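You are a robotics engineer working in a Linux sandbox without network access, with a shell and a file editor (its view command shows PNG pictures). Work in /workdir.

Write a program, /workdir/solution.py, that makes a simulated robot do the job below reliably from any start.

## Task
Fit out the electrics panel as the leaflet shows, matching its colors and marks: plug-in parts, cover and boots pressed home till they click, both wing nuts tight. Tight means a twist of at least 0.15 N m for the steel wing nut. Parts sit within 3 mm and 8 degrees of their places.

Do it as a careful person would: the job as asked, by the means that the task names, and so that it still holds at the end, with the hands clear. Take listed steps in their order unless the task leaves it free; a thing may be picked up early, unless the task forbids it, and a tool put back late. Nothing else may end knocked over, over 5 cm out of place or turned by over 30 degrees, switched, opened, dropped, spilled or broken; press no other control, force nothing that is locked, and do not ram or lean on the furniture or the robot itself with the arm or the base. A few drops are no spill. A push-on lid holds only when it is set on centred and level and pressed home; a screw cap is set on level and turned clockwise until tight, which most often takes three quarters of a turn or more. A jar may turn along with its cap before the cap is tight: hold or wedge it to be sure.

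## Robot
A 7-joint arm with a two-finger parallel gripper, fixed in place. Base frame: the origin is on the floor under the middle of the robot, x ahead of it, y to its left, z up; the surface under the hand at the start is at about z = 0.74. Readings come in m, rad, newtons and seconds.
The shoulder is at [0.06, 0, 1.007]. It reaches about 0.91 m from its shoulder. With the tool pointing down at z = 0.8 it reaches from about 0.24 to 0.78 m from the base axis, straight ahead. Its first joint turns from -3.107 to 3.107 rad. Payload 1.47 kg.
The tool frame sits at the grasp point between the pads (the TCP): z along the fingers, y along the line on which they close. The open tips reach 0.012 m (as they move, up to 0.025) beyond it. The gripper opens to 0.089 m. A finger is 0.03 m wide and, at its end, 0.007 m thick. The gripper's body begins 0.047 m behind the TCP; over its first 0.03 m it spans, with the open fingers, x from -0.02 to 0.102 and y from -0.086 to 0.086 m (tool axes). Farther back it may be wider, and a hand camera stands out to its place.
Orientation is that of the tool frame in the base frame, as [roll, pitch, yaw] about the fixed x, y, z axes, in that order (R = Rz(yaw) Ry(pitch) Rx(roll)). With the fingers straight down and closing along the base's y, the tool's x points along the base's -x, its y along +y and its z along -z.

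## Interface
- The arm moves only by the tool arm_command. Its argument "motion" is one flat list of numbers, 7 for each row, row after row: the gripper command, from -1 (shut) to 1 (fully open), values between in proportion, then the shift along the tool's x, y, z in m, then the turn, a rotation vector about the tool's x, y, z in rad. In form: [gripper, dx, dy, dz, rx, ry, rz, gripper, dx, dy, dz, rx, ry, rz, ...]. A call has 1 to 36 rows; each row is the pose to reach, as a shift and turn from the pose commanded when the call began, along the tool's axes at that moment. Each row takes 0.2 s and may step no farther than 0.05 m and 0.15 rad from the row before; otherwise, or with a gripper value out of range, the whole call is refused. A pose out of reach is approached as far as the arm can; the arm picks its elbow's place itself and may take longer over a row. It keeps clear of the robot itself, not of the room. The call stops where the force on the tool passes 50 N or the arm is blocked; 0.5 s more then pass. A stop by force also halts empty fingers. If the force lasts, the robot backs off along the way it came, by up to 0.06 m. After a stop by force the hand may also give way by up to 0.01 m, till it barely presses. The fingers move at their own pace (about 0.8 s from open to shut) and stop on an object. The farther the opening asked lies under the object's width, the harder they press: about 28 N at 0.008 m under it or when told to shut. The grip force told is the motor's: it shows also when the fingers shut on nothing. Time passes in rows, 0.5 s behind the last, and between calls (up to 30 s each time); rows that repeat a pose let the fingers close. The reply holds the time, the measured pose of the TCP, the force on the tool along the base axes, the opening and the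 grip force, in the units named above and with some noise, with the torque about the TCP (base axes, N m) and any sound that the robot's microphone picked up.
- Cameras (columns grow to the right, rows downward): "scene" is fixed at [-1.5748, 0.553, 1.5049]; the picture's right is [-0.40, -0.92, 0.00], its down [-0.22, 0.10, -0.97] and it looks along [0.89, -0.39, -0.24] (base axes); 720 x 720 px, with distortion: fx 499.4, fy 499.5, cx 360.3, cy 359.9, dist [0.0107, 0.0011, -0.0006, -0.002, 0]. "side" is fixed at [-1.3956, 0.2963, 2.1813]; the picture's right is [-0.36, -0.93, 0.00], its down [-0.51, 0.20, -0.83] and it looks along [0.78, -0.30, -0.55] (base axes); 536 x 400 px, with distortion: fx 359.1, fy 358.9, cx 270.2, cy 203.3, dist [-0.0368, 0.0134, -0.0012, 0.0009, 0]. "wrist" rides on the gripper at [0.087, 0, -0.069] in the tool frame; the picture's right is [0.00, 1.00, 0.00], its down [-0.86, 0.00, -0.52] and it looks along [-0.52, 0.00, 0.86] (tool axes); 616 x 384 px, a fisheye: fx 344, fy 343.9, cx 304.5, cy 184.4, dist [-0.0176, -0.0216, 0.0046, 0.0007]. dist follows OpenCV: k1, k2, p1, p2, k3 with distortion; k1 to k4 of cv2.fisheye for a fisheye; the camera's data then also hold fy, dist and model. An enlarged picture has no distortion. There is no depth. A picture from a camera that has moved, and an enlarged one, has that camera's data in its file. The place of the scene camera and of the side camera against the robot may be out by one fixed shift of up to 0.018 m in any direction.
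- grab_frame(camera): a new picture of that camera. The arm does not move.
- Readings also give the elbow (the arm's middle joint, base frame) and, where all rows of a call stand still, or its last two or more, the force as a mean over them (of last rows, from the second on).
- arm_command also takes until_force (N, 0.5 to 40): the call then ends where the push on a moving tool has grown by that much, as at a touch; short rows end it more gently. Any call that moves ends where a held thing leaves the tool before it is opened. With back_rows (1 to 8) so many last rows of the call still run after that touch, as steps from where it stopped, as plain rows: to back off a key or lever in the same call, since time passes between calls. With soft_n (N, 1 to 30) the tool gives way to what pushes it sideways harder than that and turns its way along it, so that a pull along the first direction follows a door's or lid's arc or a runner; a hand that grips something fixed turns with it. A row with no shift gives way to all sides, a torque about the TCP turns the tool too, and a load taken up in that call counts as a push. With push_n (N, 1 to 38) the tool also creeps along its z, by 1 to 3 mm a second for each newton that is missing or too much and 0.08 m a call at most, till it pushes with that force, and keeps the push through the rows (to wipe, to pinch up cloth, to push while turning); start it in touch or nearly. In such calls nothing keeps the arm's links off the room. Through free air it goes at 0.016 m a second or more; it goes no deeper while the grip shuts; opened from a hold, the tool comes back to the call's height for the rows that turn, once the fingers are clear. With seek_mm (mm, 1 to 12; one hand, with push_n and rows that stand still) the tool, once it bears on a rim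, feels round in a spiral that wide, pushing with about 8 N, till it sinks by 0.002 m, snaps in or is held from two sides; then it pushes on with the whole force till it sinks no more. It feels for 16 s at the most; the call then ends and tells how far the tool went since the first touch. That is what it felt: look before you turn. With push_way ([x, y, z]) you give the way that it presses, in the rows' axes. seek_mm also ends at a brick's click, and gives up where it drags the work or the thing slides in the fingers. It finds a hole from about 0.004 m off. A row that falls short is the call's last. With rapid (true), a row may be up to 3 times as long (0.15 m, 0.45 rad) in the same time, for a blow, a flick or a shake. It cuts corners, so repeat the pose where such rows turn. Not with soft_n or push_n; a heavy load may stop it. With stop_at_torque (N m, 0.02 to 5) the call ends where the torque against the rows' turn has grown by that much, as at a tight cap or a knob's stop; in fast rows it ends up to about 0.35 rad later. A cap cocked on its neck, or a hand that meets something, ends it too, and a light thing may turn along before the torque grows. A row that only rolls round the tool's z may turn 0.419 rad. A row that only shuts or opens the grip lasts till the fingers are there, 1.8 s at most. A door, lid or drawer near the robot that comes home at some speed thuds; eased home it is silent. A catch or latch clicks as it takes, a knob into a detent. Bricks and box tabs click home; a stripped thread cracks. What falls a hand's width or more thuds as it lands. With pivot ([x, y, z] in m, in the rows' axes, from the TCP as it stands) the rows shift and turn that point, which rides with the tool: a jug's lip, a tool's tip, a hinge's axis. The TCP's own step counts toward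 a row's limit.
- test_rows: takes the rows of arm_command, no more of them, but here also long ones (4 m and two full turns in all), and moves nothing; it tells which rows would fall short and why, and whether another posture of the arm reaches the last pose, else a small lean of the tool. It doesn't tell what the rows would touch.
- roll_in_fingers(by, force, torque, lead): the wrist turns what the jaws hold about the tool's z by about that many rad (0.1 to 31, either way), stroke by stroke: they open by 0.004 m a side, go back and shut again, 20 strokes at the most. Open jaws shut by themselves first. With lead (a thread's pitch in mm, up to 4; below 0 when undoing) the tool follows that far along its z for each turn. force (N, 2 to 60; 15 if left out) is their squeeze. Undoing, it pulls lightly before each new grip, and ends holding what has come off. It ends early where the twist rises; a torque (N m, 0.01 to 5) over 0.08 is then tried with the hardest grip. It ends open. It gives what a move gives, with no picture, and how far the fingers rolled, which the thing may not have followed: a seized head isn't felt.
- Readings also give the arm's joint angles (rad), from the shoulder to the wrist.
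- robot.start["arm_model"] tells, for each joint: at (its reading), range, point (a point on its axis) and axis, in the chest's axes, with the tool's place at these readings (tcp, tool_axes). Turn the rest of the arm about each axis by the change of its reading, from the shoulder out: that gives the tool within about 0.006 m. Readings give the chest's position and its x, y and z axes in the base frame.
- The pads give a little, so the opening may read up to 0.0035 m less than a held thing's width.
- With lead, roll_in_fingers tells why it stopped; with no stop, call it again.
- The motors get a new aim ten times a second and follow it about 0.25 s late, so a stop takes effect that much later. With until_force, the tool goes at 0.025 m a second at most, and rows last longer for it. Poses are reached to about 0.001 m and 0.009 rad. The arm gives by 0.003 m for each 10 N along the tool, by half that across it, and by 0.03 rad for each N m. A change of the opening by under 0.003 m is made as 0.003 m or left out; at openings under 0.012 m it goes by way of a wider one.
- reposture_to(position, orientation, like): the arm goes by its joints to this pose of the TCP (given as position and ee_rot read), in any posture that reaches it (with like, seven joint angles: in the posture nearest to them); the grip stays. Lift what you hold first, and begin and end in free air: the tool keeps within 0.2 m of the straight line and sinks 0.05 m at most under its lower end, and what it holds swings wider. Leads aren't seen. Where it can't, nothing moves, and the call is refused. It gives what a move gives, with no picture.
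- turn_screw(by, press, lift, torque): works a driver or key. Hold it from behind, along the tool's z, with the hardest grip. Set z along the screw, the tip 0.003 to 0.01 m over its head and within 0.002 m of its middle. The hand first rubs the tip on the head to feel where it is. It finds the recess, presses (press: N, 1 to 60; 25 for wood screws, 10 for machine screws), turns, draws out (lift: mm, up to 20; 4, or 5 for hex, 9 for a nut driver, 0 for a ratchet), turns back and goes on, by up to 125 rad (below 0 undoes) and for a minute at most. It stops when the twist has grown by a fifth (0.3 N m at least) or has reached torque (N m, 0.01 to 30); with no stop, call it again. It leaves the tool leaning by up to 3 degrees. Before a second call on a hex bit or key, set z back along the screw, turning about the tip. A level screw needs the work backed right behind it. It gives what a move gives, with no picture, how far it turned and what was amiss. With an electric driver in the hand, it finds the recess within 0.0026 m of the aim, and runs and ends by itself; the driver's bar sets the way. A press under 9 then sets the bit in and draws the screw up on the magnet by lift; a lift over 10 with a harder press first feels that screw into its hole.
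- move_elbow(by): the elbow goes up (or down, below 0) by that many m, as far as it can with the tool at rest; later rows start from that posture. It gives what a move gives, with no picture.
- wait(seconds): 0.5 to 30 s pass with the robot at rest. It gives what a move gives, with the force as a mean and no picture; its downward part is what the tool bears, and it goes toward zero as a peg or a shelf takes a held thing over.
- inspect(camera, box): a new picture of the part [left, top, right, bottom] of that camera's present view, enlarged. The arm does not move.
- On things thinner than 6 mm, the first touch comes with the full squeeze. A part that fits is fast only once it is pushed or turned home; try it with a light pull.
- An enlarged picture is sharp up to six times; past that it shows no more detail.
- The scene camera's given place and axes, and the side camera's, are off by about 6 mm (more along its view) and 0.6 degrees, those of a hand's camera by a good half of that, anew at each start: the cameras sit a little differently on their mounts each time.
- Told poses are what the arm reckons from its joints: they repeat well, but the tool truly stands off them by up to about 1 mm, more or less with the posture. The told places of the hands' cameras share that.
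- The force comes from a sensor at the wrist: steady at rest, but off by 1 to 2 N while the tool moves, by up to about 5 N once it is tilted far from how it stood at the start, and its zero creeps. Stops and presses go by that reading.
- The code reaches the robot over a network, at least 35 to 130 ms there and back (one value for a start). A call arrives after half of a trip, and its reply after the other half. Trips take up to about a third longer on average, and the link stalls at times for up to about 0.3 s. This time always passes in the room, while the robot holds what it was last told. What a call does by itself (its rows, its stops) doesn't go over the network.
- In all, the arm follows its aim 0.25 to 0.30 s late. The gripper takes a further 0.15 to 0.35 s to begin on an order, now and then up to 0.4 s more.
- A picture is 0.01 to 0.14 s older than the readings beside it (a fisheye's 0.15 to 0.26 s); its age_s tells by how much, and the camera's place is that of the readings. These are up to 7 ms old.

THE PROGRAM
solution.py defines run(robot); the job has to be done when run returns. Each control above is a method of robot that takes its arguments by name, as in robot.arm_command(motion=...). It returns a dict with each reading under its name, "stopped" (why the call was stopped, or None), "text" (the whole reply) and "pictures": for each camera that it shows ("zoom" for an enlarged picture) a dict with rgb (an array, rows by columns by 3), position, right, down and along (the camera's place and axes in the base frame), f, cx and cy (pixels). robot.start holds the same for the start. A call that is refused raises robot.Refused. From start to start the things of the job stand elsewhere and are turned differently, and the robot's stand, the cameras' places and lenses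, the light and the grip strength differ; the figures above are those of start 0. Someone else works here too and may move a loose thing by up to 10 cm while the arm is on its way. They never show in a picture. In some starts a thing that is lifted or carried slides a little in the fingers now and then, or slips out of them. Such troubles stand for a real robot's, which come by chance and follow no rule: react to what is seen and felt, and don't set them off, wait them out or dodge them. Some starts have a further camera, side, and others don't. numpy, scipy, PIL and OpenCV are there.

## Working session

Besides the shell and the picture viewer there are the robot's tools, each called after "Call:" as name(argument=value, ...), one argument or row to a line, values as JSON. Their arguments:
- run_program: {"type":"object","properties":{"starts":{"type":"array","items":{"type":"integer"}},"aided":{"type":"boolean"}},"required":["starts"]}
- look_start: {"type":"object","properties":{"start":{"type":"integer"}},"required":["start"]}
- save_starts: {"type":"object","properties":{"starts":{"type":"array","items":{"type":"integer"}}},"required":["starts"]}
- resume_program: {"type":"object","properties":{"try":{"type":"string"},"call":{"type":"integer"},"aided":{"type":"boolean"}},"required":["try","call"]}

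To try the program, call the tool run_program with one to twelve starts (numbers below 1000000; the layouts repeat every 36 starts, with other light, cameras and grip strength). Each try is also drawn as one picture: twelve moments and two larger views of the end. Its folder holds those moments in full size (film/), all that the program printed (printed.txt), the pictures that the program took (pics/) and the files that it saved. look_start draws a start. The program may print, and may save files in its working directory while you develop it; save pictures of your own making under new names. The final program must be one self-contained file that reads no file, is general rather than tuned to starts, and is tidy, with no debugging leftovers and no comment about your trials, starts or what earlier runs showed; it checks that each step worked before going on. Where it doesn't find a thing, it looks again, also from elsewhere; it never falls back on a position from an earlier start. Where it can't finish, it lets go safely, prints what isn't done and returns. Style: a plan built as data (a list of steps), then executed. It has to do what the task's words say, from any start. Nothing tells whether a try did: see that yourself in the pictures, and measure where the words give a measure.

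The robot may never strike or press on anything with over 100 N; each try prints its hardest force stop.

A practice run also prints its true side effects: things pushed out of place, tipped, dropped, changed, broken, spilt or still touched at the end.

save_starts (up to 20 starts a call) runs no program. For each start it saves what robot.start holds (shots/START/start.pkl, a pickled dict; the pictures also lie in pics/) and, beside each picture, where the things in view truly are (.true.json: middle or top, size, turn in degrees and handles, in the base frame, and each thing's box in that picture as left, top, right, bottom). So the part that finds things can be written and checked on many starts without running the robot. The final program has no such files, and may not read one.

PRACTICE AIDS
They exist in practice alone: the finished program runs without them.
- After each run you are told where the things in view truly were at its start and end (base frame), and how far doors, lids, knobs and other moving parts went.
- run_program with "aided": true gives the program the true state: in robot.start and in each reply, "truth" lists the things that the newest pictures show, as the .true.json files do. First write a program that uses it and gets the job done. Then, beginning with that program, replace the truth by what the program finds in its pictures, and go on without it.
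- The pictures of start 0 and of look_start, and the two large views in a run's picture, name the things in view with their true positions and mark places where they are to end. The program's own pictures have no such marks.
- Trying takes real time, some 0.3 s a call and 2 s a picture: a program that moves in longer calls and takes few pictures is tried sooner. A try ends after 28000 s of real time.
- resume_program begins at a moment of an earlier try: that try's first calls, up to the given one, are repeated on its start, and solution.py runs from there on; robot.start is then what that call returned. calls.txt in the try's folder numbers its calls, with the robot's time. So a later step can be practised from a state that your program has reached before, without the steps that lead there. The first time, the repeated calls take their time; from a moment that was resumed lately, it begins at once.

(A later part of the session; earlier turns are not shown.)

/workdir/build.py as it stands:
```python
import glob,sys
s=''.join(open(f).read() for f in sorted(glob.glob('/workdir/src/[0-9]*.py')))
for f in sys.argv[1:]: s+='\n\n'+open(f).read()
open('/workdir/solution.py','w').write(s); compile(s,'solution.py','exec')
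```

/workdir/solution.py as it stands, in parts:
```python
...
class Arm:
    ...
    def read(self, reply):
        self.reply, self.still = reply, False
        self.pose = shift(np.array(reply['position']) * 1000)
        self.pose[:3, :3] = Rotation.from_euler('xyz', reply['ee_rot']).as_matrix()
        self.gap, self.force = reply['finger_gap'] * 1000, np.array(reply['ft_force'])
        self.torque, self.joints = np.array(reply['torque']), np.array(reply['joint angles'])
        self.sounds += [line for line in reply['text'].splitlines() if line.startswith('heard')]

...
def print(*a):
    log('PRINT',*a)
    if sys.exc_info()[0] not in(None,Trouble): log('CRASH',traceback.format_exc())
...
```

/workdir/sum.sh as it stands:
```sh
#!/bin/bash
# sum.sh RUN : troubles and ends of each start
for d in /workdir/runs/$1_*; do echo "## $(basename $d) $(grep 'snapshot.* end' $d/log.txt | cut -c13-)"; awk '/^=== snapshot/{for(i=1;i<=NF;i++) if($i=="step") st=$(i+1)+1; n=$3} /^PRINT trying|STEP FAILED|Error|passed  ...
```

Call:
run_program(
  starts=[267,268,269,270,271,272,275,276,277],
  aided=true,
)

```text
start 267: the program ran to its end; ended at 2105 s after 1431 calls; force stops 1, the hardest at 50 N; side effects: none; picture: runs/058_start267/film.png
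truly, at the start (base frame, m): battery pad middle [0.114, 0.625, 0.758], turned -43.0 degrees; small battery middle [0.24, 0.479, 0.786], turned 166.0 degrees; hold-down bar middle [0.163, 0.58, 0.758], turned -43.0 degrees; steel wing nut middle [0.119, 0.376, 0.746], turned 53.0 degrees; red terminal boot middle [0.27, 0.227, 0.747], turned -160.0 degrees; steel wing nut middle [0.175, 0.33, 0.746], turned -38.0 degrees; black terminal boot middle [0.367, 0.549, 0.747], turned -37.0 degrees; beige fuse middle [0.488, 0.134, 0.743], turned -28.0 degrees; red fuse middle [0.449, 0.322, 0.749], turned -179.0 degrees; blue fuse middle [0.317, 0.214, 0.743], turned 130.0 degrees; yellow fuse middle [0.664, 0.248, 0.743], turned 147.0 degrees; white fuse middle [0.43, 0.007, 0.743], turned 10.0 degrees; green fuse middle [0.371, 0.071, 0.743], turned -127.0 degrees; relay middle [0.535, 0.399, 0.754], turned -130.0 degrees; relay middle [0.615, 0.267, 0.754], turned 127.0 degrees; relay middle [0.745, 0.143, 0.754], turned -140.0 degrees
truly, at the end (base frame, m): battery pad middle [0.36, 0.375, 0.749], turned -45.0 degrees; small battery middle [0.359, 0.377, 0.798], turned -45.0 degrees; hold-down bar middle [0.359, 0.377, 0.84], turned 135.0 degrees; steel wing nut middle [0.31, 0.327, 0.851], turned -7.0 degrees; red terminal boot middle [0.399, 0.39, 0.844], turned -17.0 degrees; steel wing nut middle [0.409, 0.426, 0.851], turned 15.0 degrees; black terminal boot middle [0.346, 0.336, 0.844], turned 99.0 degrees; beige fuse middle [0.431, 0.217, 0.769], turned 134.0 degrees; red fuse middle [0.405, 0.244, 0.769], turned 134.0 degrees; blue fuse middle [0.445, 0.203, 0.769], turned 134.0 degrees; yellow fuse middle [0.418, 0.23, 0.769], turned 136.0 degrees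; white fuse middle [0.459, 0.19, 0.769], turned -45.0 degrees; green fuse middle [0.391, 0.257, 0.769], turned -46.0 degrees; relay middle [0.446, 0.281, 0.773], turned -45.0 degrees; relay middle [0.478, 0.249, 0.773], turned -45.0 degrees; relay middle [0.414, 0.313, 0.773], turned -45.0 degrees

start 268: the program ran to its end; ended at 2039 s after 1422 calls; force stops 0; side effects: none; picture: runs/058_start268/film.png
truly, at the start (base frame, m): battery pad middle [0.1, 0.708, 0.758], turned -39.0 degrees; small battery middle [0.197, 0.563, 0.786], turned 83.0 degrees; hold-down bar middle [0.151, 0.667, 0.758], turned -39.0 degrees; steel wing nut middle [0.121, 0.399, 0.746], turned 131.0 degrees; red terminal boot middle [0.157, 0.461, 0.747], turned -75.0 degrees; steel wing nut middle [0.15, 0.321, 0.746], turned 112.0 degrees; black terminal boot middle [0.171, 0.358, 0.747], turned -60.0 degrees; beige fuse middle [0.274, 0.477, 0.749], turned -32.0 degrees; red fuse middle [0.293, 0.362, 0.749], turned -131.0 degrees; blue fuse middle [0.551, 0.261, 0.743], turned -70.0 degrees; yellow fuse middle [0.282, 0.31, 0.749], turned -123.0 degrees; white fuse middle [0.298, 0.236, 0.743], turned 149.0 degrees; relay middle [0.202, 0.289, 0.754], turned -157.0 degrees; relay middle [0.403, 0.048, 0.754], turned 73.0 degrees; relay middle [0.598, 0.057, 0.754], turned 28.0 degrees; flasher middle [0.636, 0.229, 0.755], turned 1.0 degrees
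truly, at the end (base frame, m): battery pad middle [0.288, 0.447, 0.749], turned 135.0 degrees; small battery middle [0.289, 0.447, 0.798], turned -45.0 degrees; hold-down bar middle [0.288, 0.447, 0.84], turned -45.0 degrees; steel wing nut middle [0.338, 0.496, 0.851], turned 30.0 degrees; red terminal boot middle [0.329, 0.46, 0.844], turned 6.0 degrees; steel wing nut middle [0.239, 0.397, 0.851], turned -14.0 degrees; black terminal boot middle [0.275, 0.407, 0.844], turned -11.0 degrees; beige fuse middle [0.361, 0.288, 0.769], turned -45.0 degrees; red fuse middle [0.334, 0.314, 0.769], turned -46.0 degrees; blue fuse middle [0.374, 0.274, 0.769], turned 134.0 degrees; yellow fuse middle [0.347, 0.301, 0.769], turned -46.0 degrees; white fuse middle [0.388, 0.26, 0.769], turned 135.0 degrees; green fuse middle [0.321, 0.328, 0.769], turned -46.0 degrees; relay middle [0.375, 0.351, 0.773], turned -45.0 degrees; relay middle [0.344, 0.383, 0.774], turned -45.0 degrees; relay middle [0.407, 0.32, 0.773], turned -45.0 degrees

start 269: the program ran to its end; ended at 2108 s after 1469 calls; force stops 1, the hardest at 50 N; side effects: none; picture: runs/058_start269/film.png
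truly, at the start (base frame, m): battery pad middle [0.235, 0.683, 0.758], turned -8.0 degrees; small battery middle [0.064, 0.754, 0.786], turned 137.0 degrees; hold-down bar middle [0.3, 0.674, 0.758], turned -8.0 degrees; steel wing nut middle [0.402, 0.608, 0.746], turned -85.0 degrees; red terminal boot middle [0.302, 0.312, 0.747], turned 36.0 degrees; steel wing nut middle [0.017, 0.596, 0.746], turned -153.0 degrees; black terminal boot middle [0.446, 0.532, 0.747], turned -104.0 degrees; beige fuse middle [0.384, 0.391, 0.749], turned -105.0 degrees; blue fuse middle [0.682, 0.009, 0.743], turned -117.0 degrees; yellow fuse middle [0.345, 0.262, 0.743], turned -161.0 degrees; white fuse middle [0.393, 0.225, 0.743], turned -56.0 degrees; relay middle [0.585, 0.257, 0.754], turned -50.0 degrees; relay middle [0.667, 0.328, 0.754], turned -140.0 degrees; relay middle [0.358, 0.184, 0.754], turned -72.0 degrees; flasher middle [0.767, 0.139, 0.755], turned -80.0 degrees; ignition unit middle [0.675, 0.168, 0.755], turned -144.0 degrees
truly, at the end (base frame, m): battery pad middle [0.359, 0.446, 0.749], turned -45.0 degrees; small battery middle [0.36, 0.447, 0.798], turned -45.0 degrees; hold-down bar middle [0.36, 0.447, 0.84], turned -45.0 degrees; steel wing nut middle [0.31, 0.397, 0.851], turned -4.0 degrees; red terminal boot middle [0.4, 0.461, 0.844], turned 171.0 degrees; steel wing nut middle [0.409, 0.496, 0.851], turned 15.0 degrees; black terminal boot middle [0.347, 0.407, 0.844], turned -39.0 degrees; beige fuse middle [0.432, 0.288, 0.769], turned 134.0 degrees; red fuse middle [0.405, 0.314, 0.769], turned 134.0 degrees; blue fuse middle [0.445, 0.274, 0.769], turned 135.0 degrees; yellow fuse middle [0.418, 0.301, 0.769], turned 134.0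 degrees; white fuse middle [0.459, 0.261, 0.769], turned 135.0 degrees; green fuse middle [0.391, 0.328, 0.769], turned -46.0 degrees; relay middle [0.478, 0.32, 0.774], turned -44.0 degrees; relay middle [0.414, 0.383, 0.773], turned -45.0 degrees; relay middle [0.446, 0.351, 0.773], turned -45.0 degrees

start 270: the program ran to its end; ended at 2055 s after 1362 calls; force stops 0; side effects: none; picture: runs/058_start270/film.png
truly, at the start (base frame, m): battery pad middle [0.221, 0.636, 0.758], turned -62.0 degrees; small battery middle [0.267, 0.415, 0.786], turned -16.0 degrees; hold-down bar middle [0.252, 0.577, 0.758], turned -62.0 degrees; steel wing nut middle [0.225, 0.281, 0.746], turned 148.0 degrees; red terminal boot middle [0.089, 0.569, 0.747], turned 38.0 degrees; steel wing nut middle [0.155, 0.368, 0.746], turned 60.0 degrees; black terminal boot middle [0.115, 0.411, 0.747], turned -96.0 degrees; red fuse middle [0.323, 0.276, 0.749], turned -96.0 degrees; blue fuse middle [0.637, -0.161, 0.743], turned -108.0 degrees; relay middle [0.753, 0.334, 0.754], turned 71.0 degrees; relay middle [0.602, 0.074, 0.754], turned -46.0 degrees; relay middle [0.633, 0.29, 0.754], turned 75.0 degrees; flasher middle [0.558, 0.129, 0.755], turned -110.0 degrees; ignition unit middle [0.378, 0.13, 0.754], turned 135.0 degrees; fuse cover middle [0.841, 0.141, 0.752], turned -117.0 degrees; pad rest middle [0.233, 0.615, 0.747], turned -62.0 degrees
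truly, at the end (base frame, m): battery pad middle [0.395, 0.341, 0.749], turned 135.0 degrees; small battery middle [0.395, 0.34, 0.798], turned -45.0 degrees; hold-down bar middle [0.394, 0.341, 0.84], turned -45.0 degrees; steel wing nut middle [0.444, 0.39, 0.851], turned 15.0 degrees; red terminal boot middle [0.436, 0.354, 0.844], turned -160.0 degrees; steel wing nut middle [0.345, 0.291, 0.851], turned -21.0 degrees; black terminal boot middle [0.382, 0.3, 0.844], turned -28.0 degrees; beige fuse middle [0.467, 0.181, 0.769], turned -45.0 degrees; red fuse middle [0.44, 0.208, 0.769], turned -45.0 degrees; blue fuse middle [0.48, 0.168, 0.769], turned 135.0 degrees; yellow fuse middle [0.454, 0.195, 0.769], turned -45.0 degrees; white fuse middle [0.494, 0.155, 0.769], turned 135.0 degrees; green fuse middle [0.427, 0.222, 0.769], turned -45.0 degrees; relay middle [0.45, 0.277, 0.773], turned -45.0 degrees; relay middle [0.513, 0.213, 0.773], turned -45.0 degrees; relay middle [0.482, 0.245, 0.773], turned -45.0 degrees

start 271: the program ran to its end; ended at 2542 s after 1717 calls; force stops 1, the hardest at 50 N; side effects: none; picture: runs/058_start271/film.png
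truly, at the start (base frame, m): battery pad middle [0.195, 0.649, 0.758], turned -50.0 degrees; small battery middle [0.3, 0.527, 0.786], turned 98.0 degrees; hold-down bar middle [0.237, 0.598, 0.758], turned -50.0 degrees; steel wing nut middle [0.011, 0.586, 0.746], turned 104.0 degrees; red terminal boot middle [0.209, 0.402, 0.747], turned -15.0 degrees; steel wing nut middle [0.249, 0.24, 0.746], turned 101.0 degrees; black terminal boot middle [0.152, 0.369, 0.747], turned 9.0 degrees; beige fuse middle [0.409, 0.029, 0.743], turned -78.0 degrees; red fuse middle [0.378, 0.326, 0.749], turned 84.0 degrees; blue fuse middle [0.754, 0.162, 0.743], turned 67.0 degrees; yellow fuse middle [0.76, 0.272, 0.743], turned -49.0 degrees; white fuse middle [0.576, 0.054, 0.743], turned 42.0 degrees; green fuse middle [0.527, 0.192, 0.748], turned -45.0 degrees; relay middle [0.258, 0.319, 0.754], turned -114.0 degrees; relay middle [0.771, 0.102, 0.754], turned -172.0 degrees; relay middle [0.355, 0.136, 0.754], turned 72.0 degrees
truly, at the end (base frame, m): battery pad middle [0.359, 0.376, 0.749], turned 135.0 degrees; small battery middle [0.358, 0.376, 0.798], turned -45.0 degrees; hold-down bar middle [0.359, 0.376, 0.84], turned 135.0 degrees; steel wing nut middle [0.409, 0.426, 0.851], turned 15.0 degrees; red terminal boot middle [0.399, 0.39, 0.844], turned 48.0 degrees; steel wing nut middle [0.31, 0.327, 0.851], turned 0.0 degrees; black terminal boot middle [0.345, 0.336, 0.844], turned 98.0 degrees; beige fuse middle [0.432, 0.217, 0.769], turned -46.0 degrees; red fuse middle [0.405, 0.244, 0.769], turned 135.0 degrees; blue fuse middle [0.445, 0.203, 0.769], turned -44.0 degrees; yellow fuse middle [0.418, 0.23, 0.769], turned 135.0 degrees; white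 fuse middle [0.459, 0.19, 0.769], turned -44.0 degrees; green fuse middle [0.391, 0.257, 0.769], turned -45.0 degrees; relay middle [0.478, 0.249, 0.773], turned -45.0 degrees; relay middle [0.414, 0.313, 0.773], turned -45.0 degrees; relay middle [0.446, 0.281, 0.773], turned -45.0 degrees

start 272: the program ran to its end; ended at 1990 s after 1386 calls; force stops 0; side effects: none; picture: runs/058_start272/film.png
truly, at the start (base frame, m): battery pad middle [0.157, 0.727, 0.758], turned -16.0 degrees; small battery middle [0.034, 0.574, 0.786], turned 60.0 degrees; hold-down bar middle [0.22, 0.709, 0.758], turned -16.0 degrees; steel wing nut middle [0.256, 0.619, 0.746], turned -122.0 degrees; red terminal boot middle [0.214, 0.42, 0.747], turned -6.0 degrees; steel wing nut middle [0.419, 0.614, 0.746], turned 150.0 degrees; black terminal boot middle [0.394, 0.196, 0.747], turned 36.0 degrees; beige fuse middle [0.591, 0.429, 0.743], turned -155.0 degrees; red fuse middle [0.463, 0.419, 0.749], turned -78.0 degrees; blue fuse middle [0.441, 0.18, 0.743], turned 52.0 degrees; yellow fuse middle [0.563, 0.202, 0.743], turned -126.0 degrees; white fuse middle [0.648, 0.372, 0.743], turned 72.0 degrees; green fuse middle [0.741, 0.091, 0.743], turned -141.0 degrees; relay middle [0.293, 0.261, 0.754], turned 156.0 degrees; relay middle [0.609, 0.117, 0.754], turned -5.0 degrees; relay middle [0.536, 0.149, 0.754], turned -33.0 degrees
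truly, at the end (base frame, m): battery pad middle [0.36, 0.446, 0.749], turned 135.0 degrees; small battery middle [0.36, 0.447, 0.798], turned -45.0 degrees; hold-down bar middle [0.36, 0.447, 0.84], turned -44.0 degrees; steel wing nut middle [0.31, 0.397, 0.851], turned -5.0 degrees; red terminal boot middle [0.4, 0.461, 0.844], turned 103.0 degrees; steel wing nut middle [0.409, 0.496, 0.851], turned 15.0 degrees; black terminal boot middle [0.347, 0.407, 0.844], turned 143.0 degrees; beige fuse middle [0.432, 0.288, 0.769], turned -45.0 degrees; red fuse middle [0.405, 0.314, 0.769], turned -45.0 degrees; yellow fuse middle [0.418, 0.301, 0.769], turned -45.0 degrees; white fuse middle [0.459, 0.261, 0.769], turned -45.0 degrees; green fuse middle [0.391, 0.328, 0.769], turned -45.0 degrees; relay middle [0.446, 0.351, 0.773], turned -45.0 degrees; relay middle [0.478, 0.32, 0.773], turned -45.0 degrees; relay middle [0.414, 0.383, 0.773], turned -45.0 degrees; flasher middle [0.51, 0.288, 0.776], turned -47.0 degrees

start 275: the program ran to its end; ended at 2093 s after 1424 calls; force stops 2, the hardest at 50 N; side effects: none; picture: runs/058_start275/film.png
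truly, at the start (base frame, m): battery pad middle [0.472, 0.458, 0.758], turned -106.0 degrees; small battery middle [0.539, 0.26, 0.786], turned -53.0 degrees; hold-down bar middle [0.453, 0.395, 0.758], turned -106.0 degrees; steel wing nut middle [0.413, 0.28, 0.746], turned 120.0 degrees; red terminal boot middle [0.332, 0.313, 0.747], turned -120.0 degrees; steel wing nut middle [0.411, 0.131, 0.746], turned 3.0 degrees; black terminal boot middle [0.343, 0.477, 0.747], turned -170.0 degrees; beige fuse middle [0.315, -0.078, 0.743], turned 159.0 degrees; blue fuse middle [0.682, -0.433, 0.743], turned 77.0 degrees; yellow fuse middle [0.419, -0.314, 0.743], turned 63.0 degrees; white fuse middle [0.424, 0.021, 0.749], turned 133.0 degrees; green fuse middle [0.659, -0.35, 0.743], turned -17.0 degrees; relay middle [0.448, -0.244, 0.754], turned 85.0 degrees; relay middle [0.329, -0.02, 0.754], turned 86.0 degrees; relay middle [0.612, -0.174, 0.754], turned -13.0 degrees; flasher middle [0.361, -0.424, 0.755], turned 28.0 degrees
truly, at the end (base frame, m): battery pad middle [0.519, 0.112, 0.749], turned 90.0 degrees; small battery middle [0.52, 0.112, 0.798], turned -90.0 degrees; hold-down bar middle [0.52, 0.113, 0.84], turned -90.0 degrees; steel wing nut middle [0.59, 0.112, 0.851], turned -30.0 degrees; red terminal boot middle [0.558, 0.093, 0.844], turned -117.0 degrees; steel wing nut middle [0.45, 0.112, 0.851], turned -51.0 degrees; black terminal boot middle [0.482, 0.093, 0.844], turned -77.0 degrees; beige fuse middle [0.458, -0.052, 0.769], turned 90.0 degrees; red fuse middle [0.459, -0.014, 0.769], turned -91.0 degrees; blue fuse middle [0.458, -0.071, 0.769], turned 89.0 degrees; yellow fuse middle [0.458, -0.033, 0.769], turned 90.0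 degrees; white fuse middle [0.458, -0.09, 0.769], turned 90.0 degrees; green fuse middle [0.459, 0.005, 0.769], turned -90.0 degrees; relay middle [0.514, -0.062, 0.773], turned -90.0 degrees; relay middle [0.514, 0.028, 0.773], turned -90.0 degrees; relay middle [0.514, -0.017, 0.773], turned -90.0 degrees

start 276: the program ran to its end; ended at 2181 s after 1431 calls; force stops 1, the hardest at 50 N; side effects: none; picture: runs/058_start276/film.png
truly, at the start (base frame, m): battery pad middle [0.128, 0.737, 0.758], turned -66.0 degrees; small battery middle [0.186, 0.565, 0.786], turned -28.0 degrees; hold-down bar middle [0.156, 0.677, 0.758], turned -66.0 degrees; steel wing nut middle [0.3, 0.623, 0.746], turned 15.0 degrees; red terminal boot middle [0.065, 0.543, 0.747], turned 64.0 degrees; steel wing nut middle [-0.027, 0.652, 0.746], turned 36.0 degrees; black terminal boot middle [0.197, 0.361, 0.747], turned 5.0 degrees; beige fuse middle [0.363, 0.301, 0.749], turned -148.0 degrees; red fuse middle [0.321, 0.21, 0.743], turned -27.0 degrees; blue fuse middle [0.366, 0.394, 0.749], turned 128.0 degrees; yellow fuse middle [0.542, 0.327, 0.743], turned -139.0 degrees; white fuse middle [0.689, 0.092, 0.743], turned 60.0 degrees; green fuse middle [0.492, 0.199, 0.743], turned -66.0 degrees; relay middle [0.288, 0.27, 0.754], turned 66.0 degrees; relay middle [0.657, -0.009, 0.754], turned 25.0 degrees; relay middle [0.7, 0.4, 0.754], turned 35.0 degrees
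truly, at the end (base frame, m): battery pad middle [0.323, 0.482, 0.749], turned -45.0 degrees; small battery middle [0.324, 0.482, 0.798], turned -45.0 degrees; hold-down bar middle [0.323, 0.482, 0.84], turned -45.0 degrees; steel wing nut middle [0.274, 0.433, 0.851], turned 11.0 degrees; red terminal boot middle [0.364, 0.495, 0.844], turned 149.0 degrees; steel wing nut middle [0.373, 0.532, 0.851], turned 82.0 degrees; black terminal boot middle [0.31, 0.441, 0.844], turned 68.0 degrees; beige fuse middle [0.396, 0.323, 0.769], turned -45.0 degrees; red fuse middle [0.369, 0.35, 0.769], turned -45.0 degrees; blue fuse middle [0.41, 0.31, 0.769], turned -45.0 degrees; yellow fuse middle [0.383, 0.336, 0.769], turned -45.0 degrees; white fuse middle [0.423, 0.296, 0.769], turned -45.0 degrees; green fuse middle [0.356, 0.363, 0.769], turned -45.0 degrees; relay middle [0.443, 0.355, 0.773], turned -45.0 degrees; relay middle [0.379, 0.419, 0.773], turned -44.0 degrees; relay middle [0.411, 0.387, 0.773], turned -45.0 degrees

start 277: the program ran to its end; ended at 2198 s after 1502 calls; force stops 1, the hardest at 50 N; side effects: none; picture: runs/058_start277/film.png
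truly, at the start (base frame, m): battery pad middle [0.489, 0.462, 0.758], turned -83.0 degrees; small battery middle [0.45, 0.294, 0.786], turned 173.0 degrees; hold-down bar middle [0.498, 0.397, 0.758], turned -83.0 degrees; steel wing nut middle [0.71, 0.266, 0.746], turned 53.0 degrees; red terminal boot middle [0.392, 0.131, 0.747], turned 14.0 degrees; steel wing nut middle [0.375, 0.19, 0.746], turned 144.0 degrees; black terminal boot middle [0.587, 0.553, 0.747], turned 155.0 degrees; beige fuse middle [0.672, -0.268, 0.743], turned 143.0 degrees; blue fuse middle [0.378, -0.147, 0.743], turned 140.0 degrees; yellow fuse middle [0.502, -0.303, 0.743], turned 48.0 degrees; white fuse middle [0.458, -0.373, 0.743], turned -84.0 degrees; green fuse middle [0.465, -0.116, 0.743], turned -77.0 degrees; relay middle [0.389, -0.028, 0.754], turned 56.0 degrees; relay middle [0.407, 0.035, 0.754], turned 102.0 degrees; relay middle [0.395, -0.407, 0.754], turned 168.0 degrees; flasher middle [0.723, -0.232, 0.755], turned -107.0 degrees
truly, at the end (base frame, m): battery pad middle [0.57, 0.162, 0.749], turned 90.0 degrees; small battery middle [0.57, 0.163, 0.798], turned -90.0 degrees; hold-down bar middle [0.571, 0.162, 0.84], turned 90.0 degrees; steel wing nut middle [0.64, 0.162, 0.851], turned -15.0 degrees; red terminal boot middle [0.608, 0.144, 0.844], turned 29.0 degrees; steel wing nut middle [0.5, 0.162, 0.851], turned 32.0 degrees; black terminal boot middle [0.532, 0.144, 0.844], turned -166.0 degrees; beige fuse middle [0.509, -0.002, 0.769], turned -90.0 degrees; red fuse middle [0.509, 0.036, 0.769], turned -90.0 degrees; blue fuse middle [0.509, -0.021, 0.769], turned -90.0 degrees; yellow fuse middle [0.509, 0.017, 0.769], turned -90.0 degrees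; white fuse middle [0.509, -0.04, 0.769], turned -90.0 degrees; green fuse middle [0.508, 0.056, 0.769], turned -90.0 degrees; relay middle [0.564, 0.078, 0.773], turned -90.0 degrees; relay middle [0.564, 0.033, 0.773], turned -89.0 degrees; relay middle [0.564, -0.012, 0.773], turned -90.0 degrees
```

```bash
cd /workdir; ./sum.sh 058; grep -H 'passed its limit' runs/058*/log.txt | sed -E 's/ +/ /g; s/the force on the tool passed its limit at/LIMIT/; s/\(the readings are from after the stop\)//' | cut -c6-170; grep -h -B3 -A1 "'seek_mm'" runs/058*/log.txt | grep -E 'lower|seek' | sed -E 's/ +/ /g' | cut -c1-200; grep -h 'press(cover' runs/058*/log.txt
```

```text
## 058_start267  1418 end t 2105 real 2843 cpu 169 MB 356
  s16 (from 1021): the arm refused a move (it found no way there; nothing moved)
  s17 #1193 FORCE STOP  
## 058_start268  1413 end t 2039 real 2773 cpu 172 MB 352
  s0 (from 52): the beige fuse is not where it was
## 058_start269  1462 end t 2108 real 2790 cpu 147 MB 386
  s0 (from 52): the beige fuse is not in the fingers
  s3 #260 FORCE STOP heard: snap
  s8 (from 523): the yellow fuse does not go in
## 058_start270  1355 end t 2055 real 2679 cpu 142 MB 327
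## 058_start271  1709 end t 2542 real 3173 cpu 321 MB 369
  s4 #327 FORCE STOP heard: snap
  s7 (from 468): the arm fell short (the held thing left the tool; the commanded pose is now the measured one)
  s8 (from 585): the yellow fuse does not go in
  s8 (from 585): the yellow fuse is not in the fingers
  s11 (from 1034): the white fuse does not go in
## 058_start272  1378 end t 1990 real 2603 cpu 150 MB 326
## 058_start275  1416 end t 2093 real 2847 cpu 198 MB 352
  s2 #240 FORCE STOP heard: snap
  s4 #330 FORCE STOP heard: snap
## 058_start276  1425 end t 2181 real 2870 cpu 211 MB 376
  s3 (from 213): there is no free way
  s3 #277 FORCE STOP heard: snap
  s14 (from 930): the battery is not where it was
## 058_start277  1495 end t 2198 real 2949 cpu 231 MB 372
  s3 #236 FORCE STOP heard: snap
  s8 (from 507): the yellow fuse does not go in
  s14 (from 1019): the arm fell short (stopped in row 4: the held thing left the tool; the commanded pose is now the measured one)
058_start267/log.txt: #1193 t1708 arm6 {'until_force': 8} p[-71.3 95.7 143.3] F[-1.1 0.8 -1.6] M[0.04 0.33 0. ] g3.0 stopped in row 4: LIMIT 50 N  
058_start269/log.txt: #260 t358 arm2 p[ -7.1 -33.1 75.4] F[-0.7 -0.4 0.5] M[-0.01 -0.02 -0.01] g0.0 stopped in row 2: LIMIT 50 N  heard: snap
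058_start271/log.txt: #327 t466 arm2 p[ -6.4 -79.6 76.2] F[-0.2 0.3 -0.1] M[-0.05 -0.02 0.01] g0.0 stopped in row 2: LIMIT 50 N  heard: snap
058_start275/log.txt: #240 t366 arm2 p[-5.9 10.7 74.6] F[ 0.5 0.2 -0.1] M[-0.03 0.06 -0.01] g0.0 stopped in row 2: LIMIT 50 N  heard: snap
058_start275/log.txt: #330 t485 arm2 p[ -5.7 -79.7 74.7] F[-0.4 0.1 0.2] M[-0.02 -0.08 0. ] g0.0 stopped in row 2: LIMIT 50 N  heard: snap
058_start276/log.txt: #277 t463 arm2 p[ -7.4 -33.6 74.9] F[ 0. -0.1 0.1] M[ 0.02 -0.01 0.01] g0.0 stopped in row 2: LIMIT 50 N  heard: snap
058_start277/log.txt: #236 t353 arm2 p[ -6.2 -34. 74.8] F[-0.8 -0.2 1.6] M[0.05 0.09 0.02] g0.0 stopped in row 2: LIMIT 50 N  heard: snap
lower() -> 7.85 cpu0.0
 #926 t1295 arm2 {'push_n': 8, 'seek_mm': 3} p[-61.3 -59.6 46.5] F[0.6 0.3 0.7] M[-0.04 0.06 0. ] g34.0 stopped in row 2: it sank and bears again, or is held from two sides heard: snap
lower() -> 8.24 cpu0.0
 #924 t1266 arm2 {'push_n': 8, 'seek_mm': 3} p[-61.5 -61. 47.7] F[0.6 0.4 1.2] M[-0.08 0.1 -0.02] g34.1 stopped in row 2: it sank and bears again, or is held from two sides 
lower() -> 12.87 cpu0.0
 #1253 t1802 arm2 {'push_n': 8, 'seek_mm': 3} p[-62.5 -57.8 51.6] F[-1. 0.2 -0.8] M[-0.05 -0.2 -0.01] g34.0 stopped in row 2: it sank and bears again, or is held from two sides heard: snap
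lower() -> 7.98 cpu0.0
 #916 t1308 arm2 {'push_n': 8, 'seek_mm': 3} p[-61.4 -60.8 47.5] F[-0.2 0.8 1. ] M[-0.08 -0.06 -0.01] g34.1 stopped in row 2: it sank and bears again, or is held from two sides 
lower() -> 7.86 cpu0.0
 #897 t1308 arm2 {'push_n': 8, 'seek_mm': 3} p[-62.5 -60.2 46.5] F[-0.6 0.8 0.7] M[ 0. -0.04 0.01] g34.0 stopped in row 2: it sank and bears again, or is held from two sides heard: snap
lower() -> 8.37 cpu0.0
 #973 t1357 arm2 {'push_n': 8, 'seek_mm': 3} p[-63.1 -59.6 46.9] F[ 0.3 -0.8 1.4] M[0.18 0.05 0.03] g34.0 stopped in row 2: it sank and bears again, or is held from two sides 
press(cover) -> True  cpu0.1
press(cover) -> True  cpu0.1
press(cover) -> True  cpu0.1
press(cover) -> True  cpu0.1
press(cover) -> True  cpu0.1
press(cover) -> True  cpu0.0
```

```bash
cd /workdir; python3 build.py; awk 'length>130' solution.py | wc -l; wc -l solution.py; cmp solution.py clean_058.py && echo same; python3 -c "import ast;ast.parse(open('solution.py').read());print('ok')"; grep -n "open(\|pickle\|imwrite\|truth" solution.py | head
```

```text
0
2293 solution.py
same
ok
```

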